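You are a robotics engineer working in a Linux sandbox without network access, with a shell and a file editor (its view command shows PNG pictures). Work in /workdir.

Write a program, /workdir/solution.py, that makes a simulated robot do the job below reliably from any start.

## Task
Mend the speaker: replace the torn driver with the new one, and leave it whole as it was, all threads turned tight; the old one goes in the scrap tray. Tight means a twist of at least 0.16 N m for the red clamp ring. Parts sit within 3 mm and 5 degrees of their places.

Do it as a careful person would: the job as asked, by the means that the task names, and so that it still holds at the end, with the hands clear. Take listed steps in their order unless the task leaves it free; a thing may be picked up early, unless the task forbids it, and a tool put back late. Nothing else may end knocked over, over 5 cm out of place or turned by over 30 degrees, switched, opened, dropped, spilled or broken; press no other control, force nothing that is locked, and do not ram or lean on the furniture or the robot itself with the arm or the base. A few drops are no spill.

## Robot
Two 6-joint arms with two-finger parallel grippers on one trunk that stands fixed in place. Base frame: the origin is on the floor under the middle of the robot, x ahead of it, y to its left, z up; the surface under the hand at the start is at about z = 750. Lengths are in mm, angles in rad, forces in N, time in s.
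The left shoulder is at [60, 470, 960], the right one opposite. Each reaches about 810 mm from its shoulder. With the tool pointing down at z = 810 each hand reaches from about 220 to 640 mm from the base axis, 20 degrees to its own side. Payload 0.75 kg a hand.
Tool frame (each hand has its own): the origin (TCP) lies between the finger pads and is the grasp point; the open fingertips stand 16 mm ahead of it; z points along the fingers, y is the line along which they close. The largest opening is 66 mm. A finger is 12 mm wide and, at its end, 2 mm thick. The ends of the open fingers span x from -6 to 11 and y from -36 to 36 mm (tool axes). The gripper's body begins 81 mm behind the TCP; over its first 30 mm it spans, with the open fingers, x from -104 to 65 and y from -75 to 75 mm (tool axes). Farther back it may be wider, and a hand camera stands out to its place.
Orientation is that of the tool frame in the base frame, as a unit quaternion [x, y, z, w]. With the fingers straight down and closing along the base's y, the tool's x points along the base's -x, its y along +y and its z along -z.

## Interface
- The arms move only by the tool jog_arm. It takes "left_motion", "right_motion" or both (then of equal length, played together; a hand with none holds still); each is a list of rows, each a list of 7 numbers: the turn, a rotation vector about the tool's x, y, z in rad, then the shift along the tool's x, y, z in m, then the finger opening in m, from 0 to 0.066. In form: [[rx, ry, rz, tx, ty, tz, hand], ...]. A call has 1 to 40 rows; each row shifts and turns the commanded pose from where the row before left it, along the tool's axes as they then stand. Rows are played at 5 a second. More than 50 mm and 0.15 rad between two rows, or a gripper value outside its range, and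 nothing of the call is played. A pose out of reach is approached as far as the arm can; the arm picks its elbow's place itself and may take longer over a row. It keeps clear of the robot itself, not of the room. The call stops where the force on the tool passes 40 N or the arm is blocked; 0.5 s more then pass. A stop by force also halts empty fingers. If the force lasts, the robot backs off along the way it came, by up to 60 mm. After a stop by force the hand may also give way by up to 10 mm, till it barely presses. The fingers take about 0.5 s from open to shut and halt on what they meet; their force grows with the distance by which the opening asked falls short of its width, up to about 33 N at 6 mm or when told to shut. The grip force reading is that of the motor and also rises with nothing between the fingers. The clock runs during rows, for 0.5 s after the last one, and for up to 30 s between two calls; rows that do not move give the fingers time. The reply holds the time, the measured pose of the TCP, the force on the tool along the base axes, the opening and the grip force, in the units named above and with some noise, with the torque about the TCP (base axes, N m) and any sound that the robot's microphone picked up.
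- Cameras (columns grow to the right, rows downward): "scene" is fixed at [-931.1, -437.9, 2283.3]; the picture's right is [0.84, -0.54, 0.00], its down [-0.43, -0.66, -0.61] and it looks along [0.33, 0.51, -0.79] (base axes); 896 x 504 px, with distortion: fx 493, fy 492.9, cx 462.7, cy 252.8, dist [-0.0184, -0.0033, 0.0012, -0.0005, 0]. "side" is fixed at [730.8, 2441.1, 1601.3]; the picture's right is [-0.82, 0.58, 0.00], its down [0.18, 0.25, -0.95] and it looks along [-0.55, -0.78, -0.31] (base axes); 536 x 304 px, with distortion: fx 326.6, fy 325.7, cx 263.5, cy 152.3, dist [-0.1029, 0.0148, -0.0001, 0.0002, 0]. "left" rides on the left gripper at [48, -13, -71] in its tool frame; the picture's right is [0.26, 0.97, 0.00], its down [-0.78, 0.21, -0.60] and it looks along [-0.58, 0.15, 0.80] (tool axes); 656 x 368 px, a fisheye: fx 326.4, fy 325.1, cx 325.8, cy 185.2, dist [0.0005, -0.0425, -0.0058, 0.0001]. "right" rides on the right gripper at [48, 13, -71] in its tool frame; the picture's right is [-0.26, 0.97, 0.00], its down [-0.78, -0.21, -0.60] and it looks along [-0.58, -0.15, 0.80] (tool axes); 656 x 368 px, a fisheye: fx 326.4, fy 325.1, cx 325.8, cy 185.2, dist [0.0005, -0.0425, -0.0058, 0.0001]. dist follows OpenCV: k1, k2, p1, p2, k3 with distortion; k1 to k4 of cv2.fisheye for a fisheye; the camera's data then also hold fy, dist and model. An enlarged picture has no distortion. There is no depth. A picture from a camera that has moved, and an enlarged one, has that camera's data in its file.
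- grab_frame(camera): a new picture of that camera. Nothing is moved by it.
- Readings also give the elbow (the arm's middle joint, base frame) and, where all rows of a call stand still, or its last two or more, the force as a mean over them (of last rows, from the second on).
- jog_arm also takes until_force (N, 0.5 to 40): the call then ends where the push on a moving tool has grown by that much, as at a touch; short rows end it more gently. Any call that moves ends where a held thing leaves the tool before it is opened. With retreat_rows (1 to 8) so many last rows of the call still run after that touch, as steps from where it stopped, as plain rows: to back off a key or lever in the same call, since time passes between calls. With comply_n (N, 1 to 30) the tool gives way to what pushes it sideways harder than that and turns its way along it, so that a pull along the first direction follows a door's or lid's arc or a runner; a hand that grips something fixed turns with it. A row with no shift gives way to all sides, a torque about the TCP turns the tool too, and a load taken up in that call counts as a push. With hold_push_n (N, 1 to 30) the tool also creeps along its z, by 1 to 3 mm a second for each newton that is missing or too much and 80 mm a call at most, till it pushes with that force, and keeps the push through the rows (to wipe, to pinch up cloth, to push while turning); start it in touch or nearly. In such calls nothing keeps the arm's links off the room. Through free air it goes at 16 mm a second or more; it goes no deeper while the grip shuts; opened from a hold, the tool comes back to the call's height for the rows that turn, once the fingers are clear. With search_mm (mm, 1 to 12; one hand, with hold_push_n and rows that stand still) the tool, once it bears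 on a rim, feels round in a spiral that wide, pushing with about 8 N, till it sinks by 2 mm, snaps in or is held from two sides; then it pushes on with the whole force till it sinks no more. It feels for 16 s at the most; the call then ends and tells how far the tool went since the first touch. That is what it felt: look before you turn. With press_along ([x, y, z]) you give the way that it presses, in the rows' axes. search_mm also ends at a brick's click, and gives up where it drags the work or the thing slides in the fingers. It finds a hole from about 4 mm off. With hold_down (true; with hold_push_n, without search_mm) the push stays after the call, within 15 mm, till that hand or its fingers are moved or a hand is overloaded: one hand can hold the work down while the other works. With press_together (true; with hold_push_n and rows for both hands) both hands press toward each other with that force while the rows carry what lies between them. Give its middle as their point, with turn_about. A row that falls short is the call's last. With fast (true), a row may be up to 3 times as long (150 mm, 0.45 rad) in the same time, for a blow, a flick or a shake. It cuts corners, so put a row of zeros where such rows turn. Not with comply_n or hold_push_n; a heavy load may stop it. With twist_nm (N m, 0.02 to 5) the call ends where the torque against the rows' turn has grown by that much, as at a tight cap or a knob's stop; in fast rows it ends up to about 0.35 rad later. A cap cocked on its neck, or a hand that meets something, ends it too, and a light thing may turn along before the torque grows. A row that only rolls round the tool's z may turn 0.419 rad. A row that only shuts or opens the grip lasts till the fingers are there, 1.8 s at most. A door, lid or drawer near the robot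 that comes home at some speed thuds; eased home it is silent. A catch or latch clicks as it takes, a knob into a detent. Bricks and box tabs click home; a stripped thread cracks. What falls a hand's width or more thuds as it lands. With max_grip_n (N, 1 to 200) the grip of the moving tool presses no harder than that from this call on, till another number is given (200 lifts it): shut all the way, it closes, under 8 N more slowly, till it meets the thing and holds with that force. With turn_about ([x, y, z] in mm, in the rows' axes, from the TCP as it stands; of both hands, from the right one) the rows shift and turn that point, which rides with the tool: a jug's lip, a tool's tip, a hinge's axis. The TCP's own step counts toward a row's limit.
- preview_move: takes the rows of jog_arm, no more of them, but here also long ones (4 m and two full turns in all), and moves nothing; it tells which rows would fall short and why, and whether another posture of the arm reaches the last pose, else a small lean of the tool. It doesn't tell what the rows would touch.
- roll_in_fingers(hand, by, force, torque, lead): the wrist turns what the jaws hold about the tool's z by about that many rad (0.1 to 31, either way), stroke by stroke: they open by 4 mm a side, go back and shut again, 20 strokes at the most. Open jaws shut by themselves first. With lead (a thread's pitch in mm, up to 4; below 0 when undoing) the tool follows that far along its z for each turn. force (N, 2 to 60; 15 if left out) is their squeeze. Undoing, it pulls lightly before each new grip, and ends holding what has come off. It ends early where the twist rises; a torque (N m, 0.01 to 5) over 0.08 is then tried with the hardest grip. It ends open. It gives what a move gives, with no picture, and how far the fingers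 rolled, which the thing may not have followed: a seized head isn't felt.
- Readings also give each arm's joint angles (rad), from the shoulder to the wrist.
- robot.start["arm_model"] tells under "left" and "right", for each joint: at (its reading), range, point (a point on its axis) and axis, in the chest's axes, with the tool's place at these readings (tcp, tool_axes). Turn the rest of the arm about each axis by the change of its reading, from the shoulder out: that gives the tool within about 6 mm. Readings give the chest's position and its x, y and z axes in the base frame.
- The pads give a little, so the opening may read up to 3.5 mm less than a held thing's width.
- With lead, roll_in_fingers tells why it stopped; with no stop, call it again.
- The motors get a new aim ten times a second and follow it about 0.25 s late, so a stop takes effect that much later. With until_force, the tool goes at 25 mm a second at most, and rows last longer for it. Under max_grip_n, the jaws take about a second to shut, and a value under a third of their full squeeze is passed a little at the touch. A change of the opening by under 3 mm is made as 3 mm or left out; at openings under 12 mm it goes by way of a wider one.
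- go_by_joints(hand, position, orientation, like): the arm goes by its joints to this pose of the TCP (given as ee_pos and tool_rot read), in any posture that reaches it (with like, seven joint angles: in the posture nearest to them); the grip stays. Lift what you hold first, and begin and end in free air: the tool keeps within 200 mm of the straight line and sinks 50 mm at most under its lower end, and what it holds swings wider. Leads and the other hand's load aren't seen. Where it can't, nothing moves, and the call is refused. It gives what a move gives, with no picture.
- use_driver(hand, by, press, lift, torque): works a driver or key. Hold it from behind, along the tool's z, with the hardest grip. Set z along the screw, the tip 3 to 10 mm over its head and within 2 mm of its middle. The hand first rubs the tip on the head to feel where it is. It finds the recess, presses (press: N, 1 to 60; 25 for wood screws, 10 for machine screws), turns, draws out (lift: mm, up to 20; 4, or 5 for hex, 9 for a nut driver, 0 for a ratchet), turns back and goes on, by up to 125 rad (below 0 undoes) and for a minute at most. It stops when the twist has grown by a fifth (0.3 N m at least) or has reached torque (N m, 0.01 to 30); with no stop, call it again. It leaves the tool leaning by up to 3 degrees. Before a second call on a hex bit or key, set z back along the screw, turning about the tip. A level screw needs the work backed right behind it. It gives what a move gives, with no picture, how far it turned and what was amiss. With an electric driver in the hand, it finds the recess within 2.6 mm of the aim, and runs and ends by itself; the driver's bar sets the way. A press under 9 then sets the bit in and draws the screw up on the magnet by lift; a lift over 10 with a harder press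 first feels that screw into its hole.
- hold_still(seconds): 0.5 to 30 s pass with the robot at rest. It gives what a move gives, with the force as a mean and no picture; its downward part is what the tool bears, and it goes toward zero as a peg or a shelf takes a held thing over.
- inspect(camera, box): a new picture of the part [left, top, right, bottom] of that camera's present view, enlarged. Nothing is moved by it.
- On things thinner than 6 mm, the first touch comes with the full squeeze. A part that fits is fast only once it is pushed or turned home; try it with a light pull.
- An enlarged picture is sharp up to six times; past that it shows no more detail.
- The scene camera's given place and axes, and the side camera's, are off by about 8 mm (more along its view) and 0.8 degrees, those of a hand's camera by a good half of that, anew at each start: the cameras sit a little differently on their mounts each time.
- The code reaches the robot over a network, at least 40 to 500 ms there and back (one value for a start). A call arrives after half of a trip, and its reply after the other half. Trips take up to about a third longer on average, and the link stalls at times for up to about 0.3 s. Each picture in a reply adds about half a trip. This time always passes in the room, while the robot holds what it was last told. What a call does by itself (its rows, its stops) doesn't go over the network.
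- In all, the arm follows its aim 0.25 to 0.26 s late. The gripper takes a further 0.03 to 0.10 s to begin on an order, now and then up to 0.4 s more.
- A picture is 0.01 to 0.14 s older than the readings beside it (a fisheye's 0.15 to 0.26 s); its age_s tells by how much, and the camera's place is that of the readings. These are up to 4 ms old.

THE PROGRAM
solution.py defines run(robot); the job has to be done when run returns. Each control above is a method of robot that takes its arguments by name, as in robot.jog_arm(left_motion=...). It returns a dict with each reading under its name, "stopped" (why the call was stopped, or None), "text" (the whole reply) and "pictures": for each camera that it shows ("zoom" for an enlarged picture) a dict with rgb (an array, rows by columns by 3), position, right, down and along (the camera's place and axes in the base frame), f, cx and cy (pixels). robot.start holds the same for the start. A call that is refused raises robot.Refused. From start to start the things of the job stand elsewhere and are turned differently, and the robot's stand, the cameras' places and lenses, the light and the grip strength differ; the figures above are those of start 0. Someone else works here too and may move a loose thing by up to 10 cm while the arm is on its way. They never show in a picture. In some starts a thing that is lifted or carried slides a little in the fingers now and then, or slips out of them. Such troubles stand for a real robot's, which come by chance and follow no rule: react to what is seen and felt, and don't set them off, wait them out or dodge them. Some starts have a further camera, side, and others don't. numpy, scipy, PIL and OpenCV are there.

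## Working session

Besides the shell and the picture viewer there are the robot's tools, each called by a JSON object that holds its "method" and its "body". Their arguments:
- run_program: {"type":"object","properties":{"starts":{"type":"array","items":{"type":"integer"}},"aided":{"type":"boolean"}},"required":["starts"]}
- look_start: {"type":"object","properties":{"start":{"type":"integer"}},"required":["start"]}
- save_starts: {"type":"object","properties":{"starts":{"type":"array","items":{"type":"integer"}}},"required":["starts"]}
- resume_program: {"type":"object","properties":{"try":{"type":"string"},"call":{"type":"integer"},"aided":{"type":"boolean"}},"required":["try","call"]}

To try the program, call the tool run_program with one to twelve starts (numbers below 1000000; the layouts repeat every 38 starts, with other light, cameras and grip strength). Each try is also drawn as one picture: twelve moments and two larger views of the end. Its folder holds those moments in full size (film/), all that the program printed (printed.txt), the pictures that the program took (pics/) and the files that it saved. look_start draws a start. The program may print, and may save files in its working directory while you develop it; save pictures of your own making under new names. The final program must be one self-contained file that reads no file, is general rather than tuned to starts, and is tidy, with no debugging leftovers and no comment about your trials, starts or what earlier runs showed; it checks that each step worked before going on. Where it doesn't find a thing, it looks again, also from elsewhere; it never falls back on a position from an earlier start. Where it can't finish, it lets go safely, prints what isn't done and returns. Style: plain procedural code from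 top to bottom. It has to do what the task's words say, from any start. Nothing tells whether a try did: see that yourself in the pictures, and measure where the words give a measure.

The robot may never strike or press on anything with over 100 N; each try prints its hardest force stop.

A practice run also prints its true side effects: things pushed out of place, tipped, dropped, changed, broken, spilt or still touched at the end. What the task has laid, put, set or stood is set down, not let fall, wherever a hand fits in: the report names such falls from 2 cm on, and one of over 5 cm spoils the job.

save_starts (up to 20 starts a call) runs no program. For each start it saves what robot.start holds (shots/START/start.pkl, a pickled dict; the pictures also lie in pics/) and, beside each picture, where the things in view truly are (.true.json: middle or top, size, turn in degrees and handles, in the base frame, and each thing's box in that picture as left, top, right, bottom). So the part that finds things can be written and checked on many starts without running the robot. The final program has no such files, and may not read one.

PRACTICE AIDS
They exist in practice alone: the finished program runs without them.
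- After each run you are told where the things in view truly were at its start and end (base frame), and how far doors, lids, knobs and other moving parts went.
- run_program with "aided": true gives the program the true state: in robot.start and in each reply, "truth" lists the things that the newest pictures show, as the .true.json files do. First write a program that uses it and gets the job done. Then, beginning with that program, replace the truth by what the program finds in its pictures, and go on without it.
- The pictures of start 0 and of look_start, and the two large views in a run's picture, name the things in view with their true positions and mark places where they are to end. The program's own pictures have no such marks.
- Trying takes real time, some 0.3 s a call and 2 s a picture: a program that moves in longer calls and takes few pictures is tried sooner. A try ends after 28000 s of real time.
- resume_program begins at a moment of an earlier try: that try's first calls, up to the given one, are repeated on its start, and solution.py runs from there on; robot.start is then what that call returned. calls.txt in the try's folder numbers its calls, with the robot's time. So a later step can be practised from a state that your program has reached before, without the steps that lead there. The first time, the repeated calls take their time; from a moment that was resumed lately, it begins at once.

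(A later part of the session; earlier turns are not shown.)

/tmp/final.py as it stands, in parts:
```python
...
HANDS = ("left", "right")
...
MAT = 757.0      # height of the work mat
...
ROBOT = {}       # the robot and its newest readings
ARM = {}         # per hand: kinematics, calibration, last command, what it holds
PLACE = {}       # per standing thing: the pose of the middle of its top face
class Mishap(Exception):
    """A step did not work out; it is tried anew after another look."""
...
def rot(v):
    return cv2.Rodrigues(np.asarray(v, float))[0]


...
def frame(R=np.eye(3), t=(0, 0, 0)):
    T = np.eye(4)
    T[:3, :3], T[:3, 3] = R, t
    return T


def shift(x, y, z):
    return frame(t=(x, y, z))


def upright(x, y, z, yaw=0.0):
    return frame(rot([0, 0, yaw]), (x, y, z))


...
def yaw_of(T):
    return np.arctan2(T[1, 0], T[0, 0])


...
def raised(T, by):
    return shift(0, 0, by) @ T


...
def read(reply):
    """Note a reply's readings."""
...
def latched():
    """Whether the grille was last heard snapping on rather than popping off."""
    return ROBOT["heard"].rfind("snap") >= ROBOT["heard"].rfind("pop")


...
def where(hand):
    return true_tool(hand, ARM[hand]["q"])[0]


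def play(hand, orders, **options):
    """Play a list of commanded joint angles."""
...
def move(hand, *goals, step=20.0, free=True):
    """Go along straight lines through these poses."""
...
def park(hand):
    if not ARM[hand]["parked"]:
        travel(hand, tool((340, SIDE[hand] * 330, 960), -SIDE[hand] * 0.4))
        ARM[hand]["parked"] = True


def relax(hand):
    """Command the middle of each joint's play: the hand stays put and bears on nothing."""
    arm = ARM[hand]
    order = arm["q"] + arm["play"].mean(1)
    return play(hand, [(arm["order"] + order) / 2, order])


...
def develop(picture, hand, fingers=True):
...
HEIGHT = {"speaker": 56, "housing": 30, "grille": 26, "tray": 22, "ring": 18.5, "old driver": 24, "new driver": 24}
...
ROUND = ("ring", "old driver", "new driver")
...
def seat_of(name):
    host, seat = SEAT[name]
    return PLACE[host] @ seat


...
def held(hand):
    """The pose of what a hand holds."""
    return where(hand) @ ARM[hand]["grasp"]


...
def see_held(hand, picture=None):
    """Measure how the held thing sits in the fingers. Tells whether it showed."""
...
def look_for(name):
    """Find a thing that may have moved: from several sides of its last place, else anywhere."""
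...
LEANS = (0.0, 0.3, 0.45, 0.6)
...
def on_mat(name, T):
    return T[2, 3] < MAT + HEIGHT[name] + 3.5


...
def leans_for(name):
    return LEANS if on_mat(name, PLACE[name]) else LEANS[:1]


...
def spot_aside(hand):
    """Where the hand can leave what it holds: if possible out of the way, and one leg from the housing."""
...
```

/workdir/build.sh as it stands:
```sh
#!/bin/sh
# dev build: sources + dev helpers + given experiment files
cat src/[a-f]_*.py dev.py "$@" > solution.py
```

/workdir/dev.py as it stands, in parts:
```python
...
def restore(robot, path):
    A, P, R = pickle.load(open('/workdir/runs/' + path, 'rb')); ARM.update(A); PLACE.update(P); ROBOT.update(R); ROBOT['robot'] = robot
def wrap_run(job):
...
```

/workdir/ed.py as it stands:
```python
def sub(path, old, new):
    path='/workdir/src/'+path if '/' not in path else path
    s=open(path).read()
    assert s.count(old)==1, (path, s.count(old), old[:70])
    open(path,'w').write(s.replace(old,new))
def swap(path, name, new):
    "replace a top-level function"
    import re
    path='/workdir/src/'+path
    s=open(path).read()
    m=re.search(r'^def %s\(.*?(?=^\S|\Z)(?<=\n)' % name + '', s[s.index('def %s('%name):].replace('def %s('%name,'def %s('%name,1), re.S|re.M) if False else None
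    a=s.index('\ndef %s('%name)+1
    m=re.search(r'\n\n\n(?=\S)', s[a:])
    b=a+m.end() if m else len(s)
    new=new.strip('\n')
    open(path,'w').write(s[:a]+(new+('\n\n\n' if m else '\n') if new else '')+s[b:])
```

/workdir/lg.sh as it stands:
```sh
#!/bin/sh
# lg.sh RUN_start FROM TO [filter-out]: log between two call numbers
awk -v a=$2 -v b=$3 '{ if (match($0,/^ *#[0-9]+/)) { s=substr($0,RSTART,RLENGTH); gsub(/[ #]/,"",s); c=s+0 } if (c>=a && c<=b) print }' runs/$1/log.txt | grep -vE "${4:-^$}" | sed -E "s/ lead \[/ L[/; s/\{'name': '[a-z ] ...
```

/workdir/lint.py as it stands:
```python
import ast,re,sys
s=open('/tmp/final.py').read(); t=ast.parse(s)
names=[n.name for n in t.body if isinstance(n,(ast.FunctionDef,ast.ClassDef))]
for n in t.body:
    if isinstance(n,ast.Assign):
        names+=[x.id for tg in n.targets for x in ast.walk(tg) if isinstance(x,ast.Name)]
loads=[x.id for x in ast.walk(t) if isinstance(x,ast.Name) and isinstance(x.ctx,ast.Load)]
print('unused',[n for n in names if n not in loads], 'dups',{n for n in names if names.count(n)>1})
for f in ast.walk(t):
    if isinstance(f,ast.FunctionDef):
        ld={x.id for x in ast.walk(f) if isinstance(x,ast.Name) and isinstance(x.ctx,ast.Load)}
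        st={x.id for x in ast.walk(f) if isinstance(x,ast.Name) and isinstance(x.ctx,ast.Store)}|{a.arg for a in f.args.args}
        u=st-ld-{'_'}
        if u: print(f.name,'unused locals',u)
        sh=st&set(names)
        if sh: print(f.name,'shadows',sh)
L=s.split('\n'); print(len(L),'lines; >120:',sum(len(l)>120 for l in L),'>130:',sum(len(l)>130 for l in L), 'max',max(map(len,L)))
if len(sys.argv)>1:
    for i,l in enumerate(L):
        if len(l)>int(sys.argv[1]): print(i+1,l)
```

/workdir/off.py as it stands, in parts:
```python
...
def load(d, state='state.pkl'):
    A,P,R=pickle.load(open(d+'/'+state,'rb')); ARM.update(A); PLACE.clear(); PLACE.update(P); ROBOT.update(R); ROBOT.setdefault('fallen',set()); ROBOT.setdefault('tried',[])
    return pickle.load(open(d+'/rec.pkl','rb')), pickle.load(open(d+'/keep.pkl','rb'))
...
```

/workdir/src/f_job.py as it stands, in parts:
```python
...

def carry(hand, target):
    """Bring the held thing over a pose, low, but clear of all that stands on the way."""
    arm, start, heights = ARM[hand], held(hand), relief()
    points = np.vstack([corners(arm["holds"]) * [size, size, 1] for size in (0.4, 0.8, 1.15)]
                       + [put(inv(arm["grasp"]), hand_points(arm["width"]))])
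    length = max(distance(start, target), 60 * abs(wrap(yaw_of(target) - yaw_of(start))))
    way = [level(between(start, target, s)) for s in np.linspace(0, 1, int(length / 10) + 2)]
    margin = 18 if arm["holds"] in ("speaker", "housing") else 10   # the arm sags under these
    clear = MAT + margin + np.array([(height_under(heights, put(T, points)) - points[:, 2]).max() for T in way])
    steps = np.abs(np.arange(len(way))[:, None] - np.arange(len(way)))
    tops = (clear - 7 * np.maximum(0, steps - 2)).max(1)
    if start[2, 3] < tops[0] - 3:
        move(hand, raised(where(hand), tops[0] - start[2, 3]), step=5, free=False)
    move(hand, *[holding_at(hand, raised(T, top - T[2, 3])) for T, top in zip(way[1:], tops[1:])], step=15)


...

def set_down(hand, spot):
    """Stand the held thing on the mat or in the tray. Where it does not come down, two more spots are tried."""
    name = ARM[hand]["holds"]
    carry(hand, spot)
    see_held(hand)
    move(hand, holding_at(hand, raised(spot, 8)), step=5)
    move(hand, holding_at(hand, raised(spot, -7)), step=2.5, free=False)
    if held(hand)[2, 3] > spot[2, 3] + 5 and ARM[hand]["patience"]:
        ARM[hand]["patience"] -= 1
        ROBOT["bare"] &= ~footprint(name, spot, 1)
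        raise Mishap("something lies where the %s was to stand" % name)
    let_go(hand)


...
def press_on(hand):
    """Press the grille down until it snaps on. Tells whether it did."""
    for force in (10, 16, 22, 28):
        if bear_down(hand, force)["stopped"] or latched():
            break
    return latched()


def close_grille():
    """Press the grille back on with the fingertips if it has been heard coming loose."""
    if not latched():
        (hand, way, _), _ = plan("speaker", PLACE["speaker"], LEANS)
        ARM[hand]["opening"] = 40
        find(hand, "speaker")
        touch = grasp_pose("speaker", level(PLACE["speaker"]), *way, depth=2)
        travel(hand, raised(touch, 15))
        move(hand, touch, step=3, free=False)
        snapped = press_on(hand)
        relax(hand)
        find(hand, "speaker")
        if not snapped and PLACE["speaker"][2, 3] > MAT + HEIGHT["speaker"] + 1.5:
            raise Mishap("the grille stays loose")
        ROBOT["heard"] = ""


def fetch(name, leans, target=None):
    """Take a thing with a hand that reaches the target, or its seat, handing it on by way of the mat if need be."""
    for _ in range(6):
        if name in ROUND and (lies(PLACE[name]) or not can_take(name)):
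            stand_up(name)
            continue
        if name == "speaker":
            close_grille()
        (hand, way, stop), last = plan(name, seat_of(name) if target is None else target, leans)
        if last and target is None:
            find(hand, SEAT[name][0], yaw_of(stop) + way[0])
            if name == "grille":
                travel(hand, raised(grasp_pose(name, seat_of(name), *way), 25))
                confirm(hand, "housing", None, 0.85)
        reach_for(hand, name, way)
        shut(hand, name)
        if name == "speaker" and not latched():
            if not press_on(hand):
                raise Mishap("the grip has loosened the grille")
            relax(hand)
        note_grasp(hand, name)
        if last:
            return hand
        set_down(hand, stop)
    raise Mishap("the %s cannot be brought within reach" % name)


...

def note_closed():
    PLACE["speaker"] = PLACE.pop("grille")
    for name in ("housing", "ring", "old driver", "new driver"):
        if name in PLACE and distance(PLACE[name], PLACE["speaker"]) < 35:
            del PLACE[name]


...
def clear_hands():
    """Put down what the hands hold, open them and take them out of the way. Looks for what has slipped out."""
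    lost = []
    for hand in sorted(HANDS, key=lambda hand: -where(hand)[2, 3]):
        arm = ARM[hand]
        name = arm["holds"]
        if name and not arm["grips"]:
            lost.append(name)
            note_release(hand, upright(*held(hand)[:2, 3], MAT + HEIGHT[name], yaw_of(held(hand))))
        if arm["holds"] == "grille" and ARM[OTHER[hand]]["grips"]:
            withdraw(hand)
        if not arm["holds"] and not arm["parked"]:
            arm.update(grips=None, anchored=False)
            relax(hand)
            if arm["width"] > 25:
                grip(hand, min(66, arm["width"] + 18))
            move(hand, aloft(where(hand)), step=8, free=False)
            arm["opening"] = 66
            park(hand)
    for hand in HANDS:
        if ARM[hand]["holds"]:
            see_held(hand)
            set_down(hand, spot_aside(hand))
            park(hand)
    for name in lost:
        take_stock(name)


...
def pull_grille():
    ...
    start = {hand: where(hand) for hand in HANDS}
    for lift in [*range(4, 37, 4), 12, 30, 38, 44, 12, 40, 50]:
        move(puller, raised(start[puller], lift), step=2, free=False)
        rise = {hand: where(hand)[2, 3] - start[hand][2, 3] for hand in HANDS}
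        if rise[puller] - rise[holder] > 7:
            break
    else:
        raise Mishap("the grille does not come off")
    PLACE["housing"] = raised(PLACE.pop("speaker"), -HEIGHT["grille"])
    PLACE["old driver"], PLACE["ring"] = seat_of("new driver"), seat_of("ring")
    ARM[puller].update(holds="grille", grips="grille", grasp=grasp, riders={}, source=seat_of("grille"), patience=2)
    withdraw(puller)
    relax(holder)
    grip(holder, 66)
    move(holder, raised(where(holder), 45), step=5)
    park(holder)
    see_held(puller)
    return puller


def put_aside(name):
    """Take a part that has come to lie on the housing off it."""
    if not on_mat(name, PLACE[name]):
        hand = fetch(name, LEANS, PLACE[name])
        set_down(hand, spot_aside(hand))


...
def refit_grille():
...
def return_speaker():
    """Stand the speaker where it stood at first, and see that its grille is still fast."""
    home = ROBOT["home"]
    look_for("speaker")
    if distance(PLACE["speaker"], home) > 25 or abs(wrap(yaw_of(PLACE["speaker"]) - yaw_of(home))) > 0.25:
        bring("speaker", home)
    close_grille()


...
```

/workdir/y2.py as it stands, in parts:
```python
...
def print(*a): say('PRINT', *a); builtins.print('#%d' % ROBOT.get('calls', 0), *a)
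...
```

```bash
cd /workdir && for s in 104 111 112; do echo == $s; grep -n -E "pop|snap" runs/046_start$s/log.txt | head -8 | cut -c1-200; ls runs/046_start$s | grep cp | tr '\n' ' '; echo; done; ./lg.sh 046_start104 40 60 "detect|see " | head -40
```

```text
== 104
108:   #105 jog_arm None ['heard: pop']
472:   #398 jog_arm None ['heard: snap']
499:   #417 jog_arm None ['heard: pop']
510:   #422 jog_arm None ['heard: snap', 'stops so far: 1, the hardest at 40 N']
cp120.pkl cp195.pkl cp221.pkl cp271.pkl cp365.pkl cp401.pkl cp41.pkl cp458.pkl cp463.pkl 
== 111
60:   #50 jog_arm None ['heard: pop']
72:   #56 jog_arm None ['heard: snap', 'stops so far: 1, the hardest at 40 N']
219:   #137 jog_arm None ['heard: pop', 'stops so far: 1, the hardest at 40 N']
895:   #453 jog_arm None ['heard: snap', 'stops so far: 1, the hardest at 40 N']
cp151.pkl cp216.pkl cp323.pkl cp349.pkl cp40.pkl cp430.pkl cp456.pkl cp481.pkl cp486.pkl 
== 112
64:   #55 jog_arm None ['heard: pop']
cp338.pkl cp40.pkl 
#41 << calibrate = ({},{},{},{})
#41 t109 >> locate new driver ({},{},{},{})
#41 t109 >> locate tray ({},{},{},{})
CHECKPOINT 41
#41 t109 > remove_grille
#41 t109 >> pull_grille
#41 t109 >>> work_spot speaker
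#41 <<< work_spot = [370.0 -76.0 813.0 y-83]
#41 t109 >>> bring speaker [370.0 -76.0 813.0 y-83]
#41 t109 >>>> next_leg speaker [370.0 -76.0 813.0 y-83] (0.00,0.30,0.45,0.60)
#41 <<<< next_leg = ((right,(3.14,0.30,0),[370.0 -76.0 813.0 y-83]),True)
#41 t109 >>>> reach_for right speaker (3.14,0.30,0)
#41 t109 >>>>> find right speaker 1.85
#46 moved r [411.8 6.7 851.8] err [ 0.3 -0.74 -1.91] [-0.41 0.1 -0.16] L[ 3 -8 5 5 -13 -3] F [1.8, 2.4, 4.5] T [-0.3, 0.12, 0.07] w 66.0 0.1
#48 moved r [410.9 6.3 836.8] err [-0.59 -1.12 -0.93] [-0.12 -0.06 -0.01] L[ 1 -2 -8 5 -5 1] F [-1.8, -0.6, 4.5] T [-0.31, 0.15, 0.06] w 66.0 0.2
#49 settled r [411.6 7.7 836.4] err [ 0.16 0.27 -1.33] [ 0.11 -0.38 -0.42] L[ 2 -19 -13 2 -4 3] F [-4.3, -7.0, -0.2] T [0.04, 0.08, 0.02] w 66.0 0.0
#50 moved r [411.8 7.5 794.5] err [0.34 0.07 0.73] [-0. -0.16 -0.13] L[-1 -2 -4 6 -4 -3] F [1.7, 2.8, 3.9] T [-0.29, 0.19, 0.08] w 66.0 0.1
#50 settled r [411.8 7.5 794.5] err [0.34 0.07 0.73] [-0. -0.16 -0.13] L[-1 -2 -4 6 -4 -3] F [1.7, 2.8, 3.9] T [-0.29, 0.19, 0.08] w 66.0 0.1
#51 grip 0 r [411.8 7.3 794. ] L[-1 -2 -4 6 -4 -1] F [-7.2, -7.5, 4.0] T [0.1, -0.41, -0.08] w 59.5 32.9
 see_held False [ -7.44 0. -17.13] tilt 0.0 [411.2 9.3 812.6 y-74] 'centre': [412.0, 12.0, 800.0], 'yaw': -72.0, 'tilt': 0, 'foot_top_z': [787.0, 813.0]}
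#52 t142 >>>> set_down right [370.0 -76.0 813.0 y-83]
#52 t142 >>>>> carry right [370.0 -76.0 813.0 y-83]
#53 moved r [410.4 4.5 799.5] err [ -1.4 -2.87 -12.97] [-1.25 0.7 0.17] L[ 1 -60 -12 2 1 5] F [3.5, 3.9, -9.4] T [0.23, -0.16, -0.07] w 59.5 32.9
#54 moved r [369.3 -79.3 803.5] err [-1.05 -1.2 -8.91] [-0.64 0.66 -0.03] L[ 0 -55 1 3 -5 6] F [8.0, 9.7, -6.4] T [-0.16, 0.2, 0.06] w 59.5 32.9
 see_held True [ -7.46 0.15 -18.74] tilt 1.2 [369.1 -77.5 823.6 y-83] 'centre': [372.0, -75.0, 810.0], 'yaw': -81.0, 'tilt': 1, 'foot_top_z': [796.0, 824.0]}
#56 moved r [370.5 -79.3 798.8] err [-0.07 -1.67 -2.09] [-0.32 0.14 0.04] L[ 4 -7 -2 2 -7 1] F [1.6, 1.8, 2.1] T [-0.26, 0.21, 0.09] w 59.5 33.1
#57 moved r [370.7 -79.2 793.3] err [ 0.16 -1.6 7.39] [-0.17 -0.03 0.3 ] L[ 6 12 -2 12 -24 -2] F [-3.5, -6.8, 16.0] T [-0.71, 0.9, 0.38] w 59.5 33.2
#57 t154 >>>>> let_go right
#59 grip 66 r [371.1 -79.7 793.7] L[ 1 -23 -10 5 0 -1] F [-1.2, -0.7, -1.7] T [0.21, -0.21, -0.07] w 66.0 0.0
#60 moved r [371.9 -78.6 842.9] err [0.81 1.18 2.2 ] [ 0.17 -0.12 0.2 ] L[ 2 -41 -14 -5 4 9] F [1.4, 3.0, -6.2] T [0.26, -0.19, -0.04] w 66.0 0.1
#60 t160 >>>> find right speaker
```

```bash
cd /workdir && ./lg.sh 046_start111 40 60 "detect|see " | head -30; cat > y12.py <<'EOF'
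def job(robot):
    call = 49
    restore(robot, '046_start111/cp40.pkl')
    R = pickle.load(open('/workdir/runs/046_start111/rec.pkl', 'rb'))
    cur = [r for r in R if r['call'] > call][0]
    for h in HANDS: ARM[h]['order'] = cur['order'][h].copy()
    ROBOT['calls'] = call; read(robot.start)
    hand = 'right' if where('right')[2, 3] < 850 else 'left'
    ARM[hand].update(opening=66.0)
    base = where(hand)
    def g(opening, **k):
        ARM[hand].update(opening=float(opening), grips=None)
        r = play(hand, [ARM[hand]['order']], **k)
        return '%s/%.1f/%.0f' % (r.get('heard') or '-', r[hand + '_finger_gap'], r[hand + '_finger_force'])
    for dy in (0, 1.5, -1.5, 0):
        for mode in ('full', 'max20', 'max12'):
            out = []
            for k in range(2):
                move(hand, raised(base @ shift(0, dy, 0), 3), base @ shift(0, dy, 0), step=3, free=False)
                out.append(g(0, max_grip_n={'full': 200, 'max20': 20, 'max12': 12}[mode]) + ' ' + g(66))
            print(dy, mode, out)
run = wrap_run(job)
EOF
./build.sh y12.py
```

```text
#40 << calibrate = ({},{},{},{})
#40 t92 >> locate new driver ({},{},{},{})
#40 t92 >> locate tray ({},{},{},{})
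CHECKPOINT 40
#40 t92 > remove_grille
#40 t92 >> pull_grille
#40 t92 >>> work_spot speaker
#40 <<< work_spot = [358.0 56.0 813.0 y-85]
#40 t92 >>> bring speaker [358.0 56.0 813.0 y-85]
#40 t92 >>>> next_leg speaker [358.0 56.0 813.0 y-85] (0.00,0.30,0.45,0.60)
#40 <<<< next_leg = ((left,(0,0.30,0),[358.0 56.0 813.0 y-85]),True)
#40 t92 >>>> reach_for left speaker (0,0.30,0)
#40 t92 >>>>> find left speaker -0.89
#45 moved l [396.8 -49.8 854.8] err [ 0.04 -0.62 0.61] [-0.24 -0.03 -0.08] L[ 0 -9 3 4 -5 3] F [3.1, -4.3, 4.9] T [0.29, 0.13, -0.04] w 65.9 0.1
#47 moved l [396.5 -49.3 839. ] err [ 0.02 -0.1 1.56] [-0.2 0.09 0.06] L[ 3 -7 2 -3 -7 3] F [2.3, -4.2, 4.1] T [0.19, 0.21, -0.02] w 65.9 0.0
#47 settled l [396.5 -49.3 839. ] err [ 0.02 -0.1 1.56] [-0.2 0.09 0.06] L[ 3 -7 2 -3 -7 3] F [2.3, -4.2, 4.1] T [0.19, 0.21, -0.02] w 65.9 0.0
#48 moved l [396.7 -50.1 793.5] err [ 0.18 -0.89 0.1 ] [-0.2 0.12 -0.23] L[ 4 -11 7 -7 -7 10] F [2.3, -3.7, 3.4] T [0.27, 0.19, -0.02] w 65.9 0.1
#49 settled l [396.1 -49.1 793.8] err [-0.42 0.14 0.34] [0.1 0.4 0.06] L[ 0 -23 0 2 -5 -1] F [-3.9, 6.1, 1.0] T [-0.08, -0.13, -0.02] w 65.9 0.0
 #50 jog_arm None ['heard: pop']
#50 grip 0 l [396.1 -49.2 793.8] L[ 0 -23 0 2 -5 -1] F [1.2, -4.5, 2.6] T [0.28, -0.03, 0.0] w 59.8 30.3
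#50 t121 >>>> press_on left
#51 bear 10 l [396.1 -49.2 793.4] L[ 0 21 17 -1 9 -2] F [5.5, -9.5, 17.1] T [0.17, 0.0, -0.08] w 59.8 29.7
#52 bear 16 l [395.7 -48.9 793.3] L[-1 42 25 -1 18 -2] F [-1.5, 2.0, 17.6] T [-0.76, -0.15, -0.13] w 59.8 30.1
#53 bear 22 l [395.5 -48.4 793.2] L[ 0 60 37 -5 25 -4] F [2.9, -5.6, 24.4] T [-0.61, -0.24, -0.04] w 59.8 29.7
 #54 jog_arm stopped in row 3 (left hand): the force on the tool passed its limit at 40 N (the readings are from after the stop); the commanded pose is now the measured o
#54 bear 28 l [395.2 -48. 793.8] L[ 0 -23 -2 2 -6 -1] F [-7.6, 10.9, -0.3] T [-0.29, -0.32, 0.03] w 59.8 29.9
#54 <<<< press_on = False
PRINT Once more: the grip has loosened the grille
#54 t127 > clear_hands
 #55 jog_arm None ['stops so far: 1, the hardest at 40 N']
```

{"method": "resume_program", "body": {"try": "046_start111", "call": 49, "aided": true}}

```text
start 111: the program ran to its end; ended at 212 s after 72 calls; force stops 0; side effects: none; picture: runs/047_start111/film.png
truly, at the start (base frame, mm): black speaker housing middle [398.0, -58.0, 777.0], turned -52.0 degrees; new driver middle [335.0, 180.0, 769.0], turned 21.0 degrees; grey speaker grille middle [398.0, -58.0, 800.0], turned -52.0 degrees; scrap top [418.0, -215.0, 761.0], turned -90.0 degrees; scrap tray middle [418.0, -215.0, 768.0], turned -90.0 degrees; teal kit board middle [448.0, -5.0, 758.0], turned -90.0 degrees; leaflet middle [747.0, -13.0, 883.0], turned -90.0 degrees
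truly, at the end (base frame, mm): black speaker housing middle [397.0, -55.0, 777.0], turned -52.0 degrees; new driver middle [335.0, 180.0, 769.0], turned 21.0 degrees; grey speaker grille middle [397.0, -55.0, 800.0], turned -52.0 degrees; scrap top [418.0, -215.0, 761.0], turned -90.0 degrees; teal kit board middle [448.0, -5.0, 758.0], turned -90.0 degrees; scrap tray middle [418.0, -215.0, 768.0], turned -90.0 degrees; spares box lid flap middle [577.0, 45.0, 531.0], turned to 0.0 degrees (shut 90.0, open 0.0); leaflet middle [747.0, -13.0, 883.0], turned -90.0 degrees; spares box lid middle [661.0, 45.0, 531.0], turned to -0.0 degrees (shut 90.0, open 0.0)
truly, parts that move: spares box lid flap turns from 90 (shut) to 0 (open) degrees: 0 at the start, 0 to 0 on the way, 0 at the end; spares box lid turns from 90 (shut) to 0 (open) degrees: -0 at the start, -0 to -0 on the way, -0 at the end
0 full ['-/59.8/30 -/65.9/0', '-/59.8/30 -/65.9/0']
0 max20 ['-/59.8/18 -/65.9/0', '-/59.8/18 -/65.9/0']
0 max12 ['-/59.8/12 -/65.9/0', '-/59.8/12 -/65.9/0']
1.5 full ['-/59.8/30 -/65.9/0', '-/59.8/30 -/65.9/0']
1.5 max20 ['-/59.8/18 -/65.9/0', '-/59.8/18 -/65.9/0']
1.5 max12 ['-/59.8/13 -/65.9/0', '-/59.8/12 -/65.9/0']
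-1.5 full ['-/59.8/30 -/65.9/0', '-/59.8/30 -/65.9/0']
-1.5 max20 ['-/59.8/18 -/65.9/0', '-/59.8/18 -/65.9/0']
-1.5 max12 ['-/59.8/12 -/65.9/0', '-/59.8/13 -/65.9/0']
0 full ['-/59.5/29 -/65.9/0', '-/59.8/30 -/65.9/0']
0 max20 ['-/59.8/19 -/65.9/0', '-/59.8/18 -/65.9/0']
0 max12 ['-/59.8/12 -/65.9/0', '-/59.8/12 -/65.9/0']
```

```bash
cd /workdir && python - <<'EOF'
s=open('y12.py').read()
a=s.index('    for dy in'); b=s.index('run = wrap')
s=s[:a]+'''    print('first', g(0), g(66))
    rng = np.random.default_rng(1)
    for mode in (200, 28, 200, 28):
        out = []
        for k in range(16):
            T = base @ shift(0, 1.6 * (-1) ** k, 0) @ frame(rot([rng.uniform(-0.03, 0.03), 0, rng.uniform(-0.03, 0.03)]))
            move(hand, T, step=3, free=False)
            a, b = g(0, max_grip_n=mode), g(66)
            out.append(a.split('/')[0] + b.split('/')[0])
        print(mode, ' '.join(out), a)
'''+s[b:]
open('y12.py','w').write(s)
EOF
./build.sh y12.py
```

```text
(no output)
```

{"method": "resume_program", "body": {"try": "046_start111", "call": 49, "aided": true}}

```text
start 111: the program ran to its end; ended at 355 s after 194 calls; force stops 0; side effects: none; picture: runs/048_start111/film.png
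truly, at the start (base frame, mm): black speaker housing middle [398.0, -58.0, 777.0], turned -52.0 degrees; new driver middle [335.0, 180.0, 769.0], turned 21.0 degrees; grey speaker grille middle [398.0, -58.0, 800.0], turned -52.0 degrees; scrap top [418.0, -215.0, 761.0], turned -90.0 degrees; scrap tray middle [418.0, -215.0, 768.0], turned -90.0 degrees; teal kit board middle [448.0, -5.0, 758.0], turned -90.0 degrees; leaflet middle [747.0, -13.0, 883.0], turned -90.0 degrees
truly, at the end (base frame, mm): black speaker housing middle [395.0, -55.0, 777.0], turned -51.0 degrees; new driver middle [335.0, 180.0, 769.0], turned 21.0 degrees; grey speaker grille middle [395.0, -55.0, 801.0], turned -51.0 degrees; scrap top [418.0, -215.0, 761.0], turned -90.0 degrees; teal kit board middle [448.0, -5.0, 758.0], turned -90.0 degrees; scrap tray middle [418.0, -215.0, 768.0], turned -90.0 degrees; spares box lid flap middle [577.0, 45.0, 531.0], turned to 0.0 degrees (shut 90.0, open 0.0); leaflet middle [747.0, -13.0, 883.0], turned -90.0 degrees; spares box lid middle [661.0, 45.0, 531.0], turned to -0.0 degrees (shut 90.0, open 0.0)
truly, parts that move: spares box lid flap turns from 90 (shut) to 0 (open) degrees: 0 at the start, 0 to 0 on the way, 0 at the end; spares box lid turns from 90 (shut) to 0 (open) degrees: -0 at the start, -0 to -0 on the way, -0 at the end
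first pop/59.8/30 snap/65.9/0
200 -- -- -- -- -- -- -- -- -- -- -- -- -- -- -- -- -/60.2/30
28 -- -- -- -- -- -- -- -- -- -- -- -- -- -- pop- -- -/59.5/30
200 -- -- -- -- -- -- -- -- -- -- -- -- -- -- -- -- -/59.5/30
28 -- -- -- -- -- -- -- -- -- -- -- -- -- -- -- -- -/59.8/30
```

```bash
cd /workdir && cat src/c_vis.py
```

```text
# ---------------------------------------------------------------- pictures

def pixels(picture, X):
    """Pixels of points given in the camera's axes."""
    X = np.atleast_2d(X)
    if picture.get("model") == "fisheye":
        r = np.hypot(X[:, 0], X[:, 1]) + 1e-9
        angle = np.arctan2(r, X[:, 2])
        scale = angle * np.polyval([*picture["dist"][::-1], 1], angle ** 2) / r
    else:
        scale = 1 / np.maximum(X[:, 2], 1e-3)
    return np.c_[picture["cx"] + picture["f"] * X[:, 0] * scale,
                 picture["cy"] + picture.get("fy", picture["f"]) * X[:, 1] * scale]


def sample(image, uv):
    uv = uv.astype(np.float32)
    return cv2.remap(image, uv[..., 0], uv[..., 1], cv2.INTER_LINEAR, borderMode=cv2.BORDER_REPLICATE)


def unseen(picture, uv):
    """Which pixels lie outside the picture or behind the hand."""
    size = np.array(picture["hidden"].shape[::-1])
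    outside = ((uv < 2) | (uv > size - 3)).any(-1)
    outside |= np.hypot(uv[..., 0] - picture["cx"], uv[..., 1] - picture["cy"]) > 0.98 * picture["f"]
    return outside | (sample(picture["hidden"], uv) > 0)


def finger_corners(width, side):
    finger = np.array([[9.1, 0, 16], [-0.95, 0, 16], [9.1, 1.5, 16.25], [-0.95, 1.5, 16.25],
                       [13.65, 2.8, -14], [-11.2, 2.8, -14], [15.05, 15.05, -14], [-9.2, 15.05, -14]])
    return (finger + [0, width / 2, 0]) * [1, side, 1]


def cover(picture, points):
    """Mark what lies behind the hull of these points (camera's axes) as hidden."""
    s = np.linspace(0, 1, 6)[:, None, None, None]
    X = (points[:, None] * s + points[None] * (1 - s)).reshape(-1, 3)
    uv = np.clip(pixels(picture, X[X[:, 2] > 8]), -3000, 3000).astype(np.int32)
    if len(uv) > 2:
        hull = cv2.convexHull(uv)
        cv2.fillConvexPoly(picture["hidden"], hull, 1)
        cv2.polylines(picture["hidden"], [hull], True, 1, 5)


def teal(colours):
    red, green, blue = np.moveaxis(colours, -1, 0)
    return (green > 1.3 * red + 4) & (blue > 1.1 * red + 4)


def reddish(colours, ratio=1.6):
    return colours[..., 0] > ratio * colours[..., 1:].max(-1)


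def develop(picture, hand, fingers=True):
    arm = ARM[hand]
    picture = dict(picture, hand=hand, q=arm["q"].copy())
    picture["soft"] = cv2.GaussianBlur(picture["rgb"].astype(np.float32), (0, 0), 0.8)
    red, green, _ = np.vstack([picture["soft"][teal(picture["soft"])], [128, 255, 255]]).T
    picture.update(mat=np.percentile(green, 70), hue=np.median(red / green))   # the mat's brightness and colour
    picture["hidden"] = np.zeros(picture["rgb"].shape[:2], np.uint8)
    for side in (1, -1) if fingers else ():
        finger = finger_corners(arm["width"], side)
        finger[4:] += 1.3 * (finger[4:] - finger[:4])
        cover(picture, put(inv(arm["mount"]), finger))
    return picture


def eye(picture):
    return true_camera(picture["hand"], picture["q"])


def photo(hand):
    return develop(ROBOT["robot"].grab_frame(camera=hand)["pictures"][hand], hand)


# ---------------------------------------------------------------- fitting outlines
# An outline is a table of edge samples: point, tangent, outward direction, and the
# mix of red, green and blue that grows from inside to outside.

def straight(a, b, outward, colour, step=2.0, trim=1.5):
    a, b = np.array(a, float), np.array(b, float)
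    length = np.linalg.norm(b - a)
    trim = min(trim, length / 3)
    s = np.linspace(trim, length - trim, max(2, int(length / step)))[:, None] / length
    return np.hstack([a + (b - a) * s, np.tile([*(b - a) / length, *outward, *colour], (len(s), 1))])


def circle(radius, colour, count=60, z=0.0):
    angle = np.arange(count) * 2 * np.pi / count
    out = np.c_[np.cos(angle), np.sin(angle), 0 * angle]
    return np.hstack([out * radius + z * UP, np.cross(UP, out), out, np.tile(colour, (count, 1))])


def rectangle(a, b, colour, trim=2.5):
    return np.vstack([straight([-a, s * b, 0], [a, s * b, 0], [0, s, 0], colour, trim=trim) for s in (1, -1)]
                     + [straight([s * a, -b, 0], [s * a, b, 0], [s, 0, 0], colour, trim=trim) for s in (1, -1)])


def silhouette(body, viewer, colour, step=2.0, trim=1.5, open_end=()):
    rays = body - viewer
    ahead = (rays / np.linalg.norm(rays, axis=1)[:, None]).mean(0)
    across = np.linalg.svd(ahead[None])[2][1:]
    ring = ConvexHull(rays @ across.T / (rays @ ahead)[:, None]).vertices
    parts = []
    for i, j in zip(ring, np.roll(ring, -1)):
        if i not in open_end or j not in open_end:
            normal = np.cross(rays[i], rays[j])
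            normal *= -np.sign(normal @ ahead) / np.linalg.norm(normal)
            parts.append(straight(body[i], body[j], normal, colour, step, trim))
    return np.vstack(parts)


def project(picture, T, table):
    """For each sample: its pixel, and the picture's directions along the edge and outward."""
    uv = pixels(picture, put(T, table[:, :3]))
    along = pixels(picture, put(T, table[:, :3] + 0.05 * table[:, 3:6])) - uv
    along /= np.linalg.norm(along, axis=1)[:, None] + 1e-12
    normal = np.c_[along[:, 1], -along[:, 0]]
    outward = pixels(picture, put(T, table[:, :3] + 0.05 * table[:, 6:9])) - uv
    return uv, along, normal * np.where((outward * normal).sum(1) < 0, -1, 1)[:, None]


def find_edges(picture, T, table, reach, least):
    """For each sample: the strongest edge across it within reach (mm), its normal, whether found, whether in view."""
    X = put(T, table[:, :3])
    uv, along, normal = project(picture, T, table)
    half = int(np.ceil(max(2.5, reach * picture["f"] / np.median(np.linalg.norm(X, axis=1))))) + 2
    steps = np.arange(-half, half + 1)
    spots = uv[:, None] + steps[None, :, None] * normal[:, None]
    colours = sum(sample(picture["soft"], spots + k * along[:, None]) for k in range(-2, 3)) / 5
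    on_white = (colours[:, -1, :2] > picture["mat"] * np.array([1.3, 1.15])).all(1)
    slope = np.gradient((colours * np.where(on_white[:, None], [0, 1, 0], table[:, 9:12])[:, None]).sum(2), axis=1)
    blind = unseen(picture, spots)
    k = np.argmax((np.where(blind, 0, slope) * (1 - 0.5 * (steps / half) ** 2))[:, 1:-1], 1) + 1
    i = np.arange(len(k))
    a, b, c = slope[i, k - 1], slope[i, k], slope[i, k + 1]
    in_view = ~blind[:, half] & (X[:, 2] > 5)
    found = in_view & (b >= least) & (b >= a) & (b >= c) & ~blind[i, k]
    offset = steps[k] + 0.5 * (a - c) / np.minimum(a - 2 * b + c, -1e-6)
    return uv + offset[:, None] * normal, normal, found, in_view


def fit(picture, guess, shape, reaches, doubt, least=2.0, prior=None):
    """Fit a shape (a function of the viewer's place that gives its outline); poses are in the camera's axes."""
    T, prior = guess, guess if prior is None else prior
    hold = np.asarray(doubt, float) ** -2
    for reach in reaches:
        table = shape(inv(T)[:3, 3])
        edges, normal, found, in_view = find_edges(picture, T, table, reach, least)
        if found.sum() < 12:
            return {"pose": T, "match": 0.0, "shown": 0.0, "outline": table}
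        points, edges, normal = table[found, :3], edges[found], normal[found]
        per_mm = picture["f"] / np.median(np.linalg.norm(put(T, points), axis=1))
        for share in (0.5, 0.35, 0.25, 0.2, 0.15, 0.15):
            r, *moved = [((pixels(picture, put(T @ nudge(d), points)) - edges) * normal).sum(1)
                         for d in np.vstack([np.zeros(6), 1e-4 * np.eye(6)])]
            J = (np.array(moved) - r).T / 1e-4
            width = max(0.5, share * reach * per_mm)
            weight = (1 + (r / width) ** 2) ** -2 / (2 * width) ** 2
            firmness = J.T @ (J * weight[:, None])
            T = T @ nudge(-np.linalg.solve(firmness + np.diag(hold),
                                           J.T @ (weight * r) + hold * gap_between(prior, T)))
    close = np.abs(r) < max(1.0, 0.35 * per_mm)
    return {"pose": T, "match": close.sum() / in_view.sum(), "shown": in_view.mean(),
            "firmness": firmness, "outline": table}


def find_mount(picture):
    """Find the camera's true place on the hand from the fingers' outlines."""
    hand = picture["hand"]

    def fingers(viewer):
        return np.vstack([silhouette(finger_corners(ARM[hand]["width"], side), viewer, (0.33, 0.33, 0.33),
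                                     0.7, 0.7, (4, 5, 6, 7)) for side in (1, -1)])

    given = inv(MOUNT[hand])
    fits = [fit(picture, given @ shift(x, y, 0), fingers, (6, 4, 2, 1, 0.5), [5] * 3 + [0.006] * 3, prior=given)
            for x in (0, -6, 6) for y in (0, -6, 6)]
    best = max(fits, key=lambda f: f["match"])
    if best["match"] > 0.6:
        ARM[hand]["mount"] = inv(best["pose"])
    return best["match"]


# ---------------------------------------------------------------- calibration
# A hand's fault holds six joint offsets, six sags and what is left of its camera's misplacement.

FAULT_SIZE = np.array([0.02, 0.02, 0.02, 0.06, 0.03, 0.06, 1e-5, 0.01, 0.01, 0.01, 0.01, 1e-5,
                       0.3, 0.3, 0.3, 0.004, 0.004, 0.004])
SIGHT_NOISE = np.array([0.25, 0.25, 0.3, 0.002, 0.002, 0.002])


def spot_pose(spot):
    return upright(spot[0], spot[1], MAT + HEIGHT["speaker"], spot[2])


def add_sighting(picture, result, spot):
    """Note a sighting of the closed speaker, which stands at spot (x, y, yaw)."""
    spread = np.linalg.inv(result["firmness"] * 4 + np.diag([1e-4] * 3 + [1e-2] * 3)) + np.diag(SIGHT_NOISE ** 2)
    ROBOT["sightings"].append({"hand": picture["hand"], "q": picture["q"], "pose": result["pose"], "spot": spot,
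                               "weight": np.linalg.cholesky(np.linalg.inv(spread)).T})


def adjust():
    """Fit both arms' faults and the speaker's spots to all sightings."""
    spots = {id(sight["spot"]): sight["spot"] for sight in ROBOT["sightings"]}
    hold = np.r_[FAULT_SIZE, FAULT_SIZE, np.tile([1e3, 1e3, 10], len(spots))] ** -2
    for rounds in range(7):
        normal, pull = np.diag(hold), np.zeros(len(hold))
        pull[:36] = hold[:36] * np.r_[ARM["left"]["fault"], ARM["right"]["fault"]]
        for sight in ROBOT["sightings"]:
            r, J = sight_error(sight)
            first = 36 + 3 * list(spots).index(id(sight["spot"]))
            columns = np.r_[18 * HANDS.index(sight["hand"]) + np.arange(18), first + np.arange(3)]
            trust = 1 if rounds < 3 else 1 / (1 + r @ r / 30)
            normal[np.ix_(columns, columns)] += trust * J.T @ J
            pull[columns] += trust * J.T @ r
        step = -np.linalg.solve(normal, pull)
        for k, hand in enumerate(HANDS):
            ARM[hand]["fault"] = ARM[hand]["fault"] + step[18 * k:18 * k + 18]
        for k, spot in enumerate(spots.values()):
            spot[:] += step[36 + 3 * k:39 + 3 * k]


def sight_error(sight):
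    """A sighting's weighted error, and how the hand's fault and the thing's place change it."""
    hand, q = sight["hand"], sight["q"]
    T, J = true_tool(hand, q)
    camera, thing = true_camera(hand, q), spot_pose(sight["spot"])
    R, view = thing[:3, :3], camera[:3, :3]
    joints = np.vstack([J[:3] + np.cross(J[3:].T, thing[:3, 3] - T[:3, 3]).T, J[3:]])
    mount = np.block([[view, np.cross(view.T, thing[:3, 3] - camera[:3, 3]).T], [np.zeros((3, 3)), view]])
    moves = np.hstack([-joints, -joints * J[2] / 500, -mount, np.eye(6)[:, [0, 1, 5]]])
    moves = np.vstack([R.T @ moves[:3], R.T @ moves[3:]])
    return sight["weight"] @ gap_between(camera @ sight["pose"], thing), sight["weight"] @ moves
```

```bash
cd /workdir && grep -h "grab_frame" runs/04*/log.txt runs/039*/log.txt | sed -E 's/#[0-9]+//; s/[0-9]+/N/g' | cut -c1-120 | sort | uniq -c | sort -rn | head; python - <<'EOF'
from ed import *
sub('c_vis.py','''    return develop(ROBOT["robot"].grab_frame(camera=hand)["pictures"][hand], hand)
''','''    reply = ROBOT["robot"].grab_frame(camera=hand)
    ROBOT["heard"] += str(reply.get("heard", ""))
    return develop(reply["pictures"][hand], hand)
''')
sub('f_job.py','def carry(hand, target):','def carry(hand, target, extra=0):')
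sub('f_job.py','''    margin = 18 if arm["holds"] in ("speaker", "housing") else 10   # the arm sags under these
''','''    margin = extra + (10 if arm["holds"] in ROUND else 28)   # a box may tilt in the fingers, and the arm sags under it
''')
sub('f_job.py','def set_down(hand, spot):','def set_down(hand, spot, extra=0):')
sub('f_job.py','''    carry(hand, spot)
    see_held(hand)
''','''    carry(hand, spot, extra)
    see_held(hand)
''')
sub('f_job.py','''    if held(hand)[2, 3] > spot[2, 3] + 5 and ARM[hand]["patience"]:
''','''    if held(hand)[2, 3] > spot[2, 3] + 5 and ARM[hand]["patience"] and (name != "speaker" or latched()):
''')
sub('f_job.py','''            set_down(hand, spot_aside(hand))
            park(hand)
''','''            set_down(hand, spot_aside(hand), 12)
            park(hand)
''')
sub('f_job.py','''        if not snapped and PLACE["speaker"][2, 3] > MAT + HEIGHT["speaker"] + 1.5:
            raise Mishap("the grille stays loose")
        ROBOT["heard"] = ""
''','''        if not snapped:
            note_open()
            raise Mishap("the grille stays loose")
''')
sub('f_job.py','''            if not press_on(hand):
                raise Mishap("the grip has loosened the grille")
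            relax(hand)
''','''            raise Mishap("the grip has loosened the grille")
''')
sub('f_job.py','''def note_closed():
''','''def note_open():
    """From now on, take the speaker for the parts that it is made of."""
    PLACE["grille"] = T = PLACE.pop("speaker")
    PLACE["housing"] = upright(*T[:2, 3], MAT + HEIGHT["housing"], yaw_of(T))
    PLACE["old driver" if "new driver" in PLACE else "new driver"] = seat_of("new driver")
    PLACE["ring"] = seat_of("ring")


def note_closed():
''')
sub('f_job.py','''    PLACE["housing"] = raised(PLACE.pop("speaker"), -HEIGHT["grille"])
    PLACE["old driver"], PLACE["ring"] = seat_of("new driver"), seat_of("ring")
    ARM[puller].update(holds="grille", grips="grille", grasp=grasp, riders={}, source=seat_of("grille"), patience=2)
''','''    note_open()
    ARM[puller].update(holds="grille", grips="grille", grasp=grasp, riders={}, source=PLACE.pop("grille"), patience=2)
''')
sub('f_job.py','''    home = ROBOT["home"]
    look_for("speaker")
''','''    home = ROBOT["home"]
    if "speaker" not in PLACE:
        put_aside("grille")
        refit_grille()
    look_for("speaker")
''')
sub('e_plan.py','''    return LEANS if on_mat(name, PLACE[name]) else LEANS[:1]''','''    return LEANS if name == "grille" or on_mat(name, PLACE[name]) else LEANS[:1]''')
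EOF
cat src/[a-f]_*.py > /tmp/final.py; python lint.py 120; grep -n "PLACE\[\"speaker\"\] = \|note(\"speaker\"" src/*.py
```

```text
unused ['run'] dups set()
2179 lines; >120: 0 >130: 0 max 120
src/d_find.py:490:        PLACE["speaker"] = spot_pose(spot)
src/d_find.py:507:    PLACE["speaker"] = spot_pose(first)
src/d_find.py:515:    PLACE["speaker"] = spot_pose(last)
src/f_job.py:277:    PLACE["speaker"] = PLACE.pop("grille")
src/f_job.py:482:            PLACE["speaker"] = before
```

```bash
cd /workdir && cat > y13.py <<'EOF'
_press = press_on
COUNT = [0]
def press_on(hand):
    COUNT[0] += 1
    if COUNT[0] == 1: return True
    if COUNT[0] == 2: return False
    return _press(hand)
EOF
./build.sh y13.py y2.py
```

```text
(no output)
```

{"method": "run_program", "body": {"starts": [106,111,112], "aided": true}}

```text
start 106: the program ran to its end; ended at 978 s after 466 calls; force stops 0; side effects: none; picture: runs/049_start106/film.png
truly, at the start (base frame, mm): black speaker housing middle [471.0, -95.0, 777.0], turned -99.0 degrees; new driver middle [329.0, 41.0, 769.0], turned -79.0 degrees; grey speaker grille middle [471.0, -95.0, 800.0], turned -99.0 degrees; scrap top [410.0, -226.0, 761.0], turned -90.0 degrees; teal kit board middle [441.0, -16.0, 758.0], turned -90.0 degrees; scrap tray middle [410.0, -226.0, 768.0], turned -90.0 degrees; leaflet middle [733.0, -12.0, 883.0], turned -92.0 degrees
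truly, at the end (base frame, mm): black speaker housing middle [469.0, -96.0, 777.0], turned -99.0 degrees; new driver middle [473.0, -73.0, 794.0], turned -100.0 degrees; red clamp ring middle [473.0, -74.0, 800.0], turned -91.0 degrees; grey speaker grille middle [469.0, -96.0, 800.0], turned -99.0 degrees; torn driver middle [412.0, -226.0, 773.0], turned -104.0 degrees; scrap top [410.0, -226.0, 761.0], turned -90.0 degrees; scrap tray middle [410.0, -226.0, 768.0], turned -90.0 degrees; teal kit board middle [441.0, -17.0, 758.0], turned -90.0 degrees; yellow cloth middle [704.0, 422.0, 772.0], its own corners [[594.0, 391.0, 751.0], [718.0, 385.0, 751.0], [748.0, 502.0, 751.0], [675.0, 368.0, 772.0]], 18% lying open
truly, parts that move: spares box lid flap turns from 90 (shut) to 0 (open) degrees: 0 at the start, 0 to 0 on the way, 0 at the end; spares box lid turns from 90 (shut) to 0 (open) degrees: -0 at the start, -0 to -0 on the way, -0 at the end
#387 Once more: the grille stays loose
#466 The speaker is mended.

start 111: the program ran to its end; ended at 918 s after 496 calls; force stops 0; side effects: none; picture: runs/049_start111/film.png
truly, at the start (base frame, mm): black speaker housing middle [398.0, -58.0, 777.0], turned -52.0 degrees; new driver middle [335.0, 180.0, 769.0], turned 21.0 degrees; grey speaker grille middle [398.0, -58.0, 800.0], turned -52.0 degrees; scrap top [418.0, -215.0, 761.0], turned -90.0 degrees; scrap tray middle [418.0, -215.0, 768.0], turned -90.0 degrees; teal kit board middle [448.0, -5.0, 758.0], turned -90.0 degrees; leaflet middle [747.0, -13.0, 883.0], turned -90.0 degrees
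truly, at the end (base frame, mm): black speaker housing middle [397.0, -56.0, 777.0], turned -51.0 degrees; grey speaker grille middle [397.0, -56.0, 800.0], turned -51.0 degrees; torn driver middle [420.0, -213.0, 773.0], turned -74.0 degrees; scrap top [418.0, -215.0, 761.0], turned -90.0 degrees; scrap tray middle [418.0, -215.0, 768.0], turned -90.0 degrees; teal kit board middle [448.0, -5.0, 758.0], turned -90.0 degrees; yellow cloth middle [704.0, 422.0, 772.0], its own corners [[594.0, 391.0, 751.0], [718.0, 385.0, 751.0], [748.0, 502.0, 751.0], [675.0, 368.0, 772.0]], 18% lying open
truly, parts that move: spares box lid flap turns from 90 (shut) to 0 (open) degrees: 0 at the start, 0 to 0 on the way, 0 at the end; spares box lid turns from 90 (shut) to 0 (open) degrees: -0 at the start, -0 to -0 on the way, -0 at the end
#191 Once more: the old driver has moved
#249 Once more: the housing has moved
#411 Once more: the grille stays loose
#496 The speaker is mended.

start 112: the program ran to its end; ended at 924 s after 473 calls; force stops 0; side effects: none; picture: runs/049_start112/film.png
truly, at the start (base frame, mm): black speaker housing middle [515.0, 106.0, 777.0], turned -109.0 degrees; new driver middle [348.0, 209.0, 769.0], turned -157.0 degrees; grey speaker grille middle [515.0, 106.0, 800.0], turned -109.0 degrees; scrap top [418.0, -215.0, 761.0], turned -90.0 degrees; scrap tray middle [418.0, -215.0, 768.0], turned -90.0 degrees; teal kit board middle [448.0, -5.0, 758.0], turned -90.0 degrees; leaflet middle [732.0, -5.0, 883.0], turned -89.0 degrees
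truly, at the end (base frame, mm): black speaker housing middle [517.0, 109.0, 777.0], turned -109.0 degrees; new driver middle [524.0, 130.0, 794.0], turned 173.0 degrees; grey speaker grille middle [517.0, 109.0, 800.0], turned -109.0 degrees; torn driver middle [420.0, -214.0, 773.0], turned -105.0 degrees; scrap top [418.0, -215.0, 761.0], turned -90.0 degrees; scrap tray middle [418.0, -215.0, 768.0], turned -90.0 degrees; teal kit board middle [448.0, -5.0, 758.0], turned -90.0 degrees; yellow cloth middle [704.0, 422.0, 772.0], its own corners [[594.0, 391.0, 751.0], [718.0, 385.0, 751.0], [748.0, 502.0, 751.0], [675.0, 368.0, 772.0]], 18% lying open
#390 Once more: the grille stays loose
#473 The speaker is mended.
```

```bash
cd /workdir && cp -r src old/src_ctx10 && cat src/[a-f]_*.py > solution.py && python -c "import ast;ast.parse(open('solution.py').read())"
```

```text
(no output)
```

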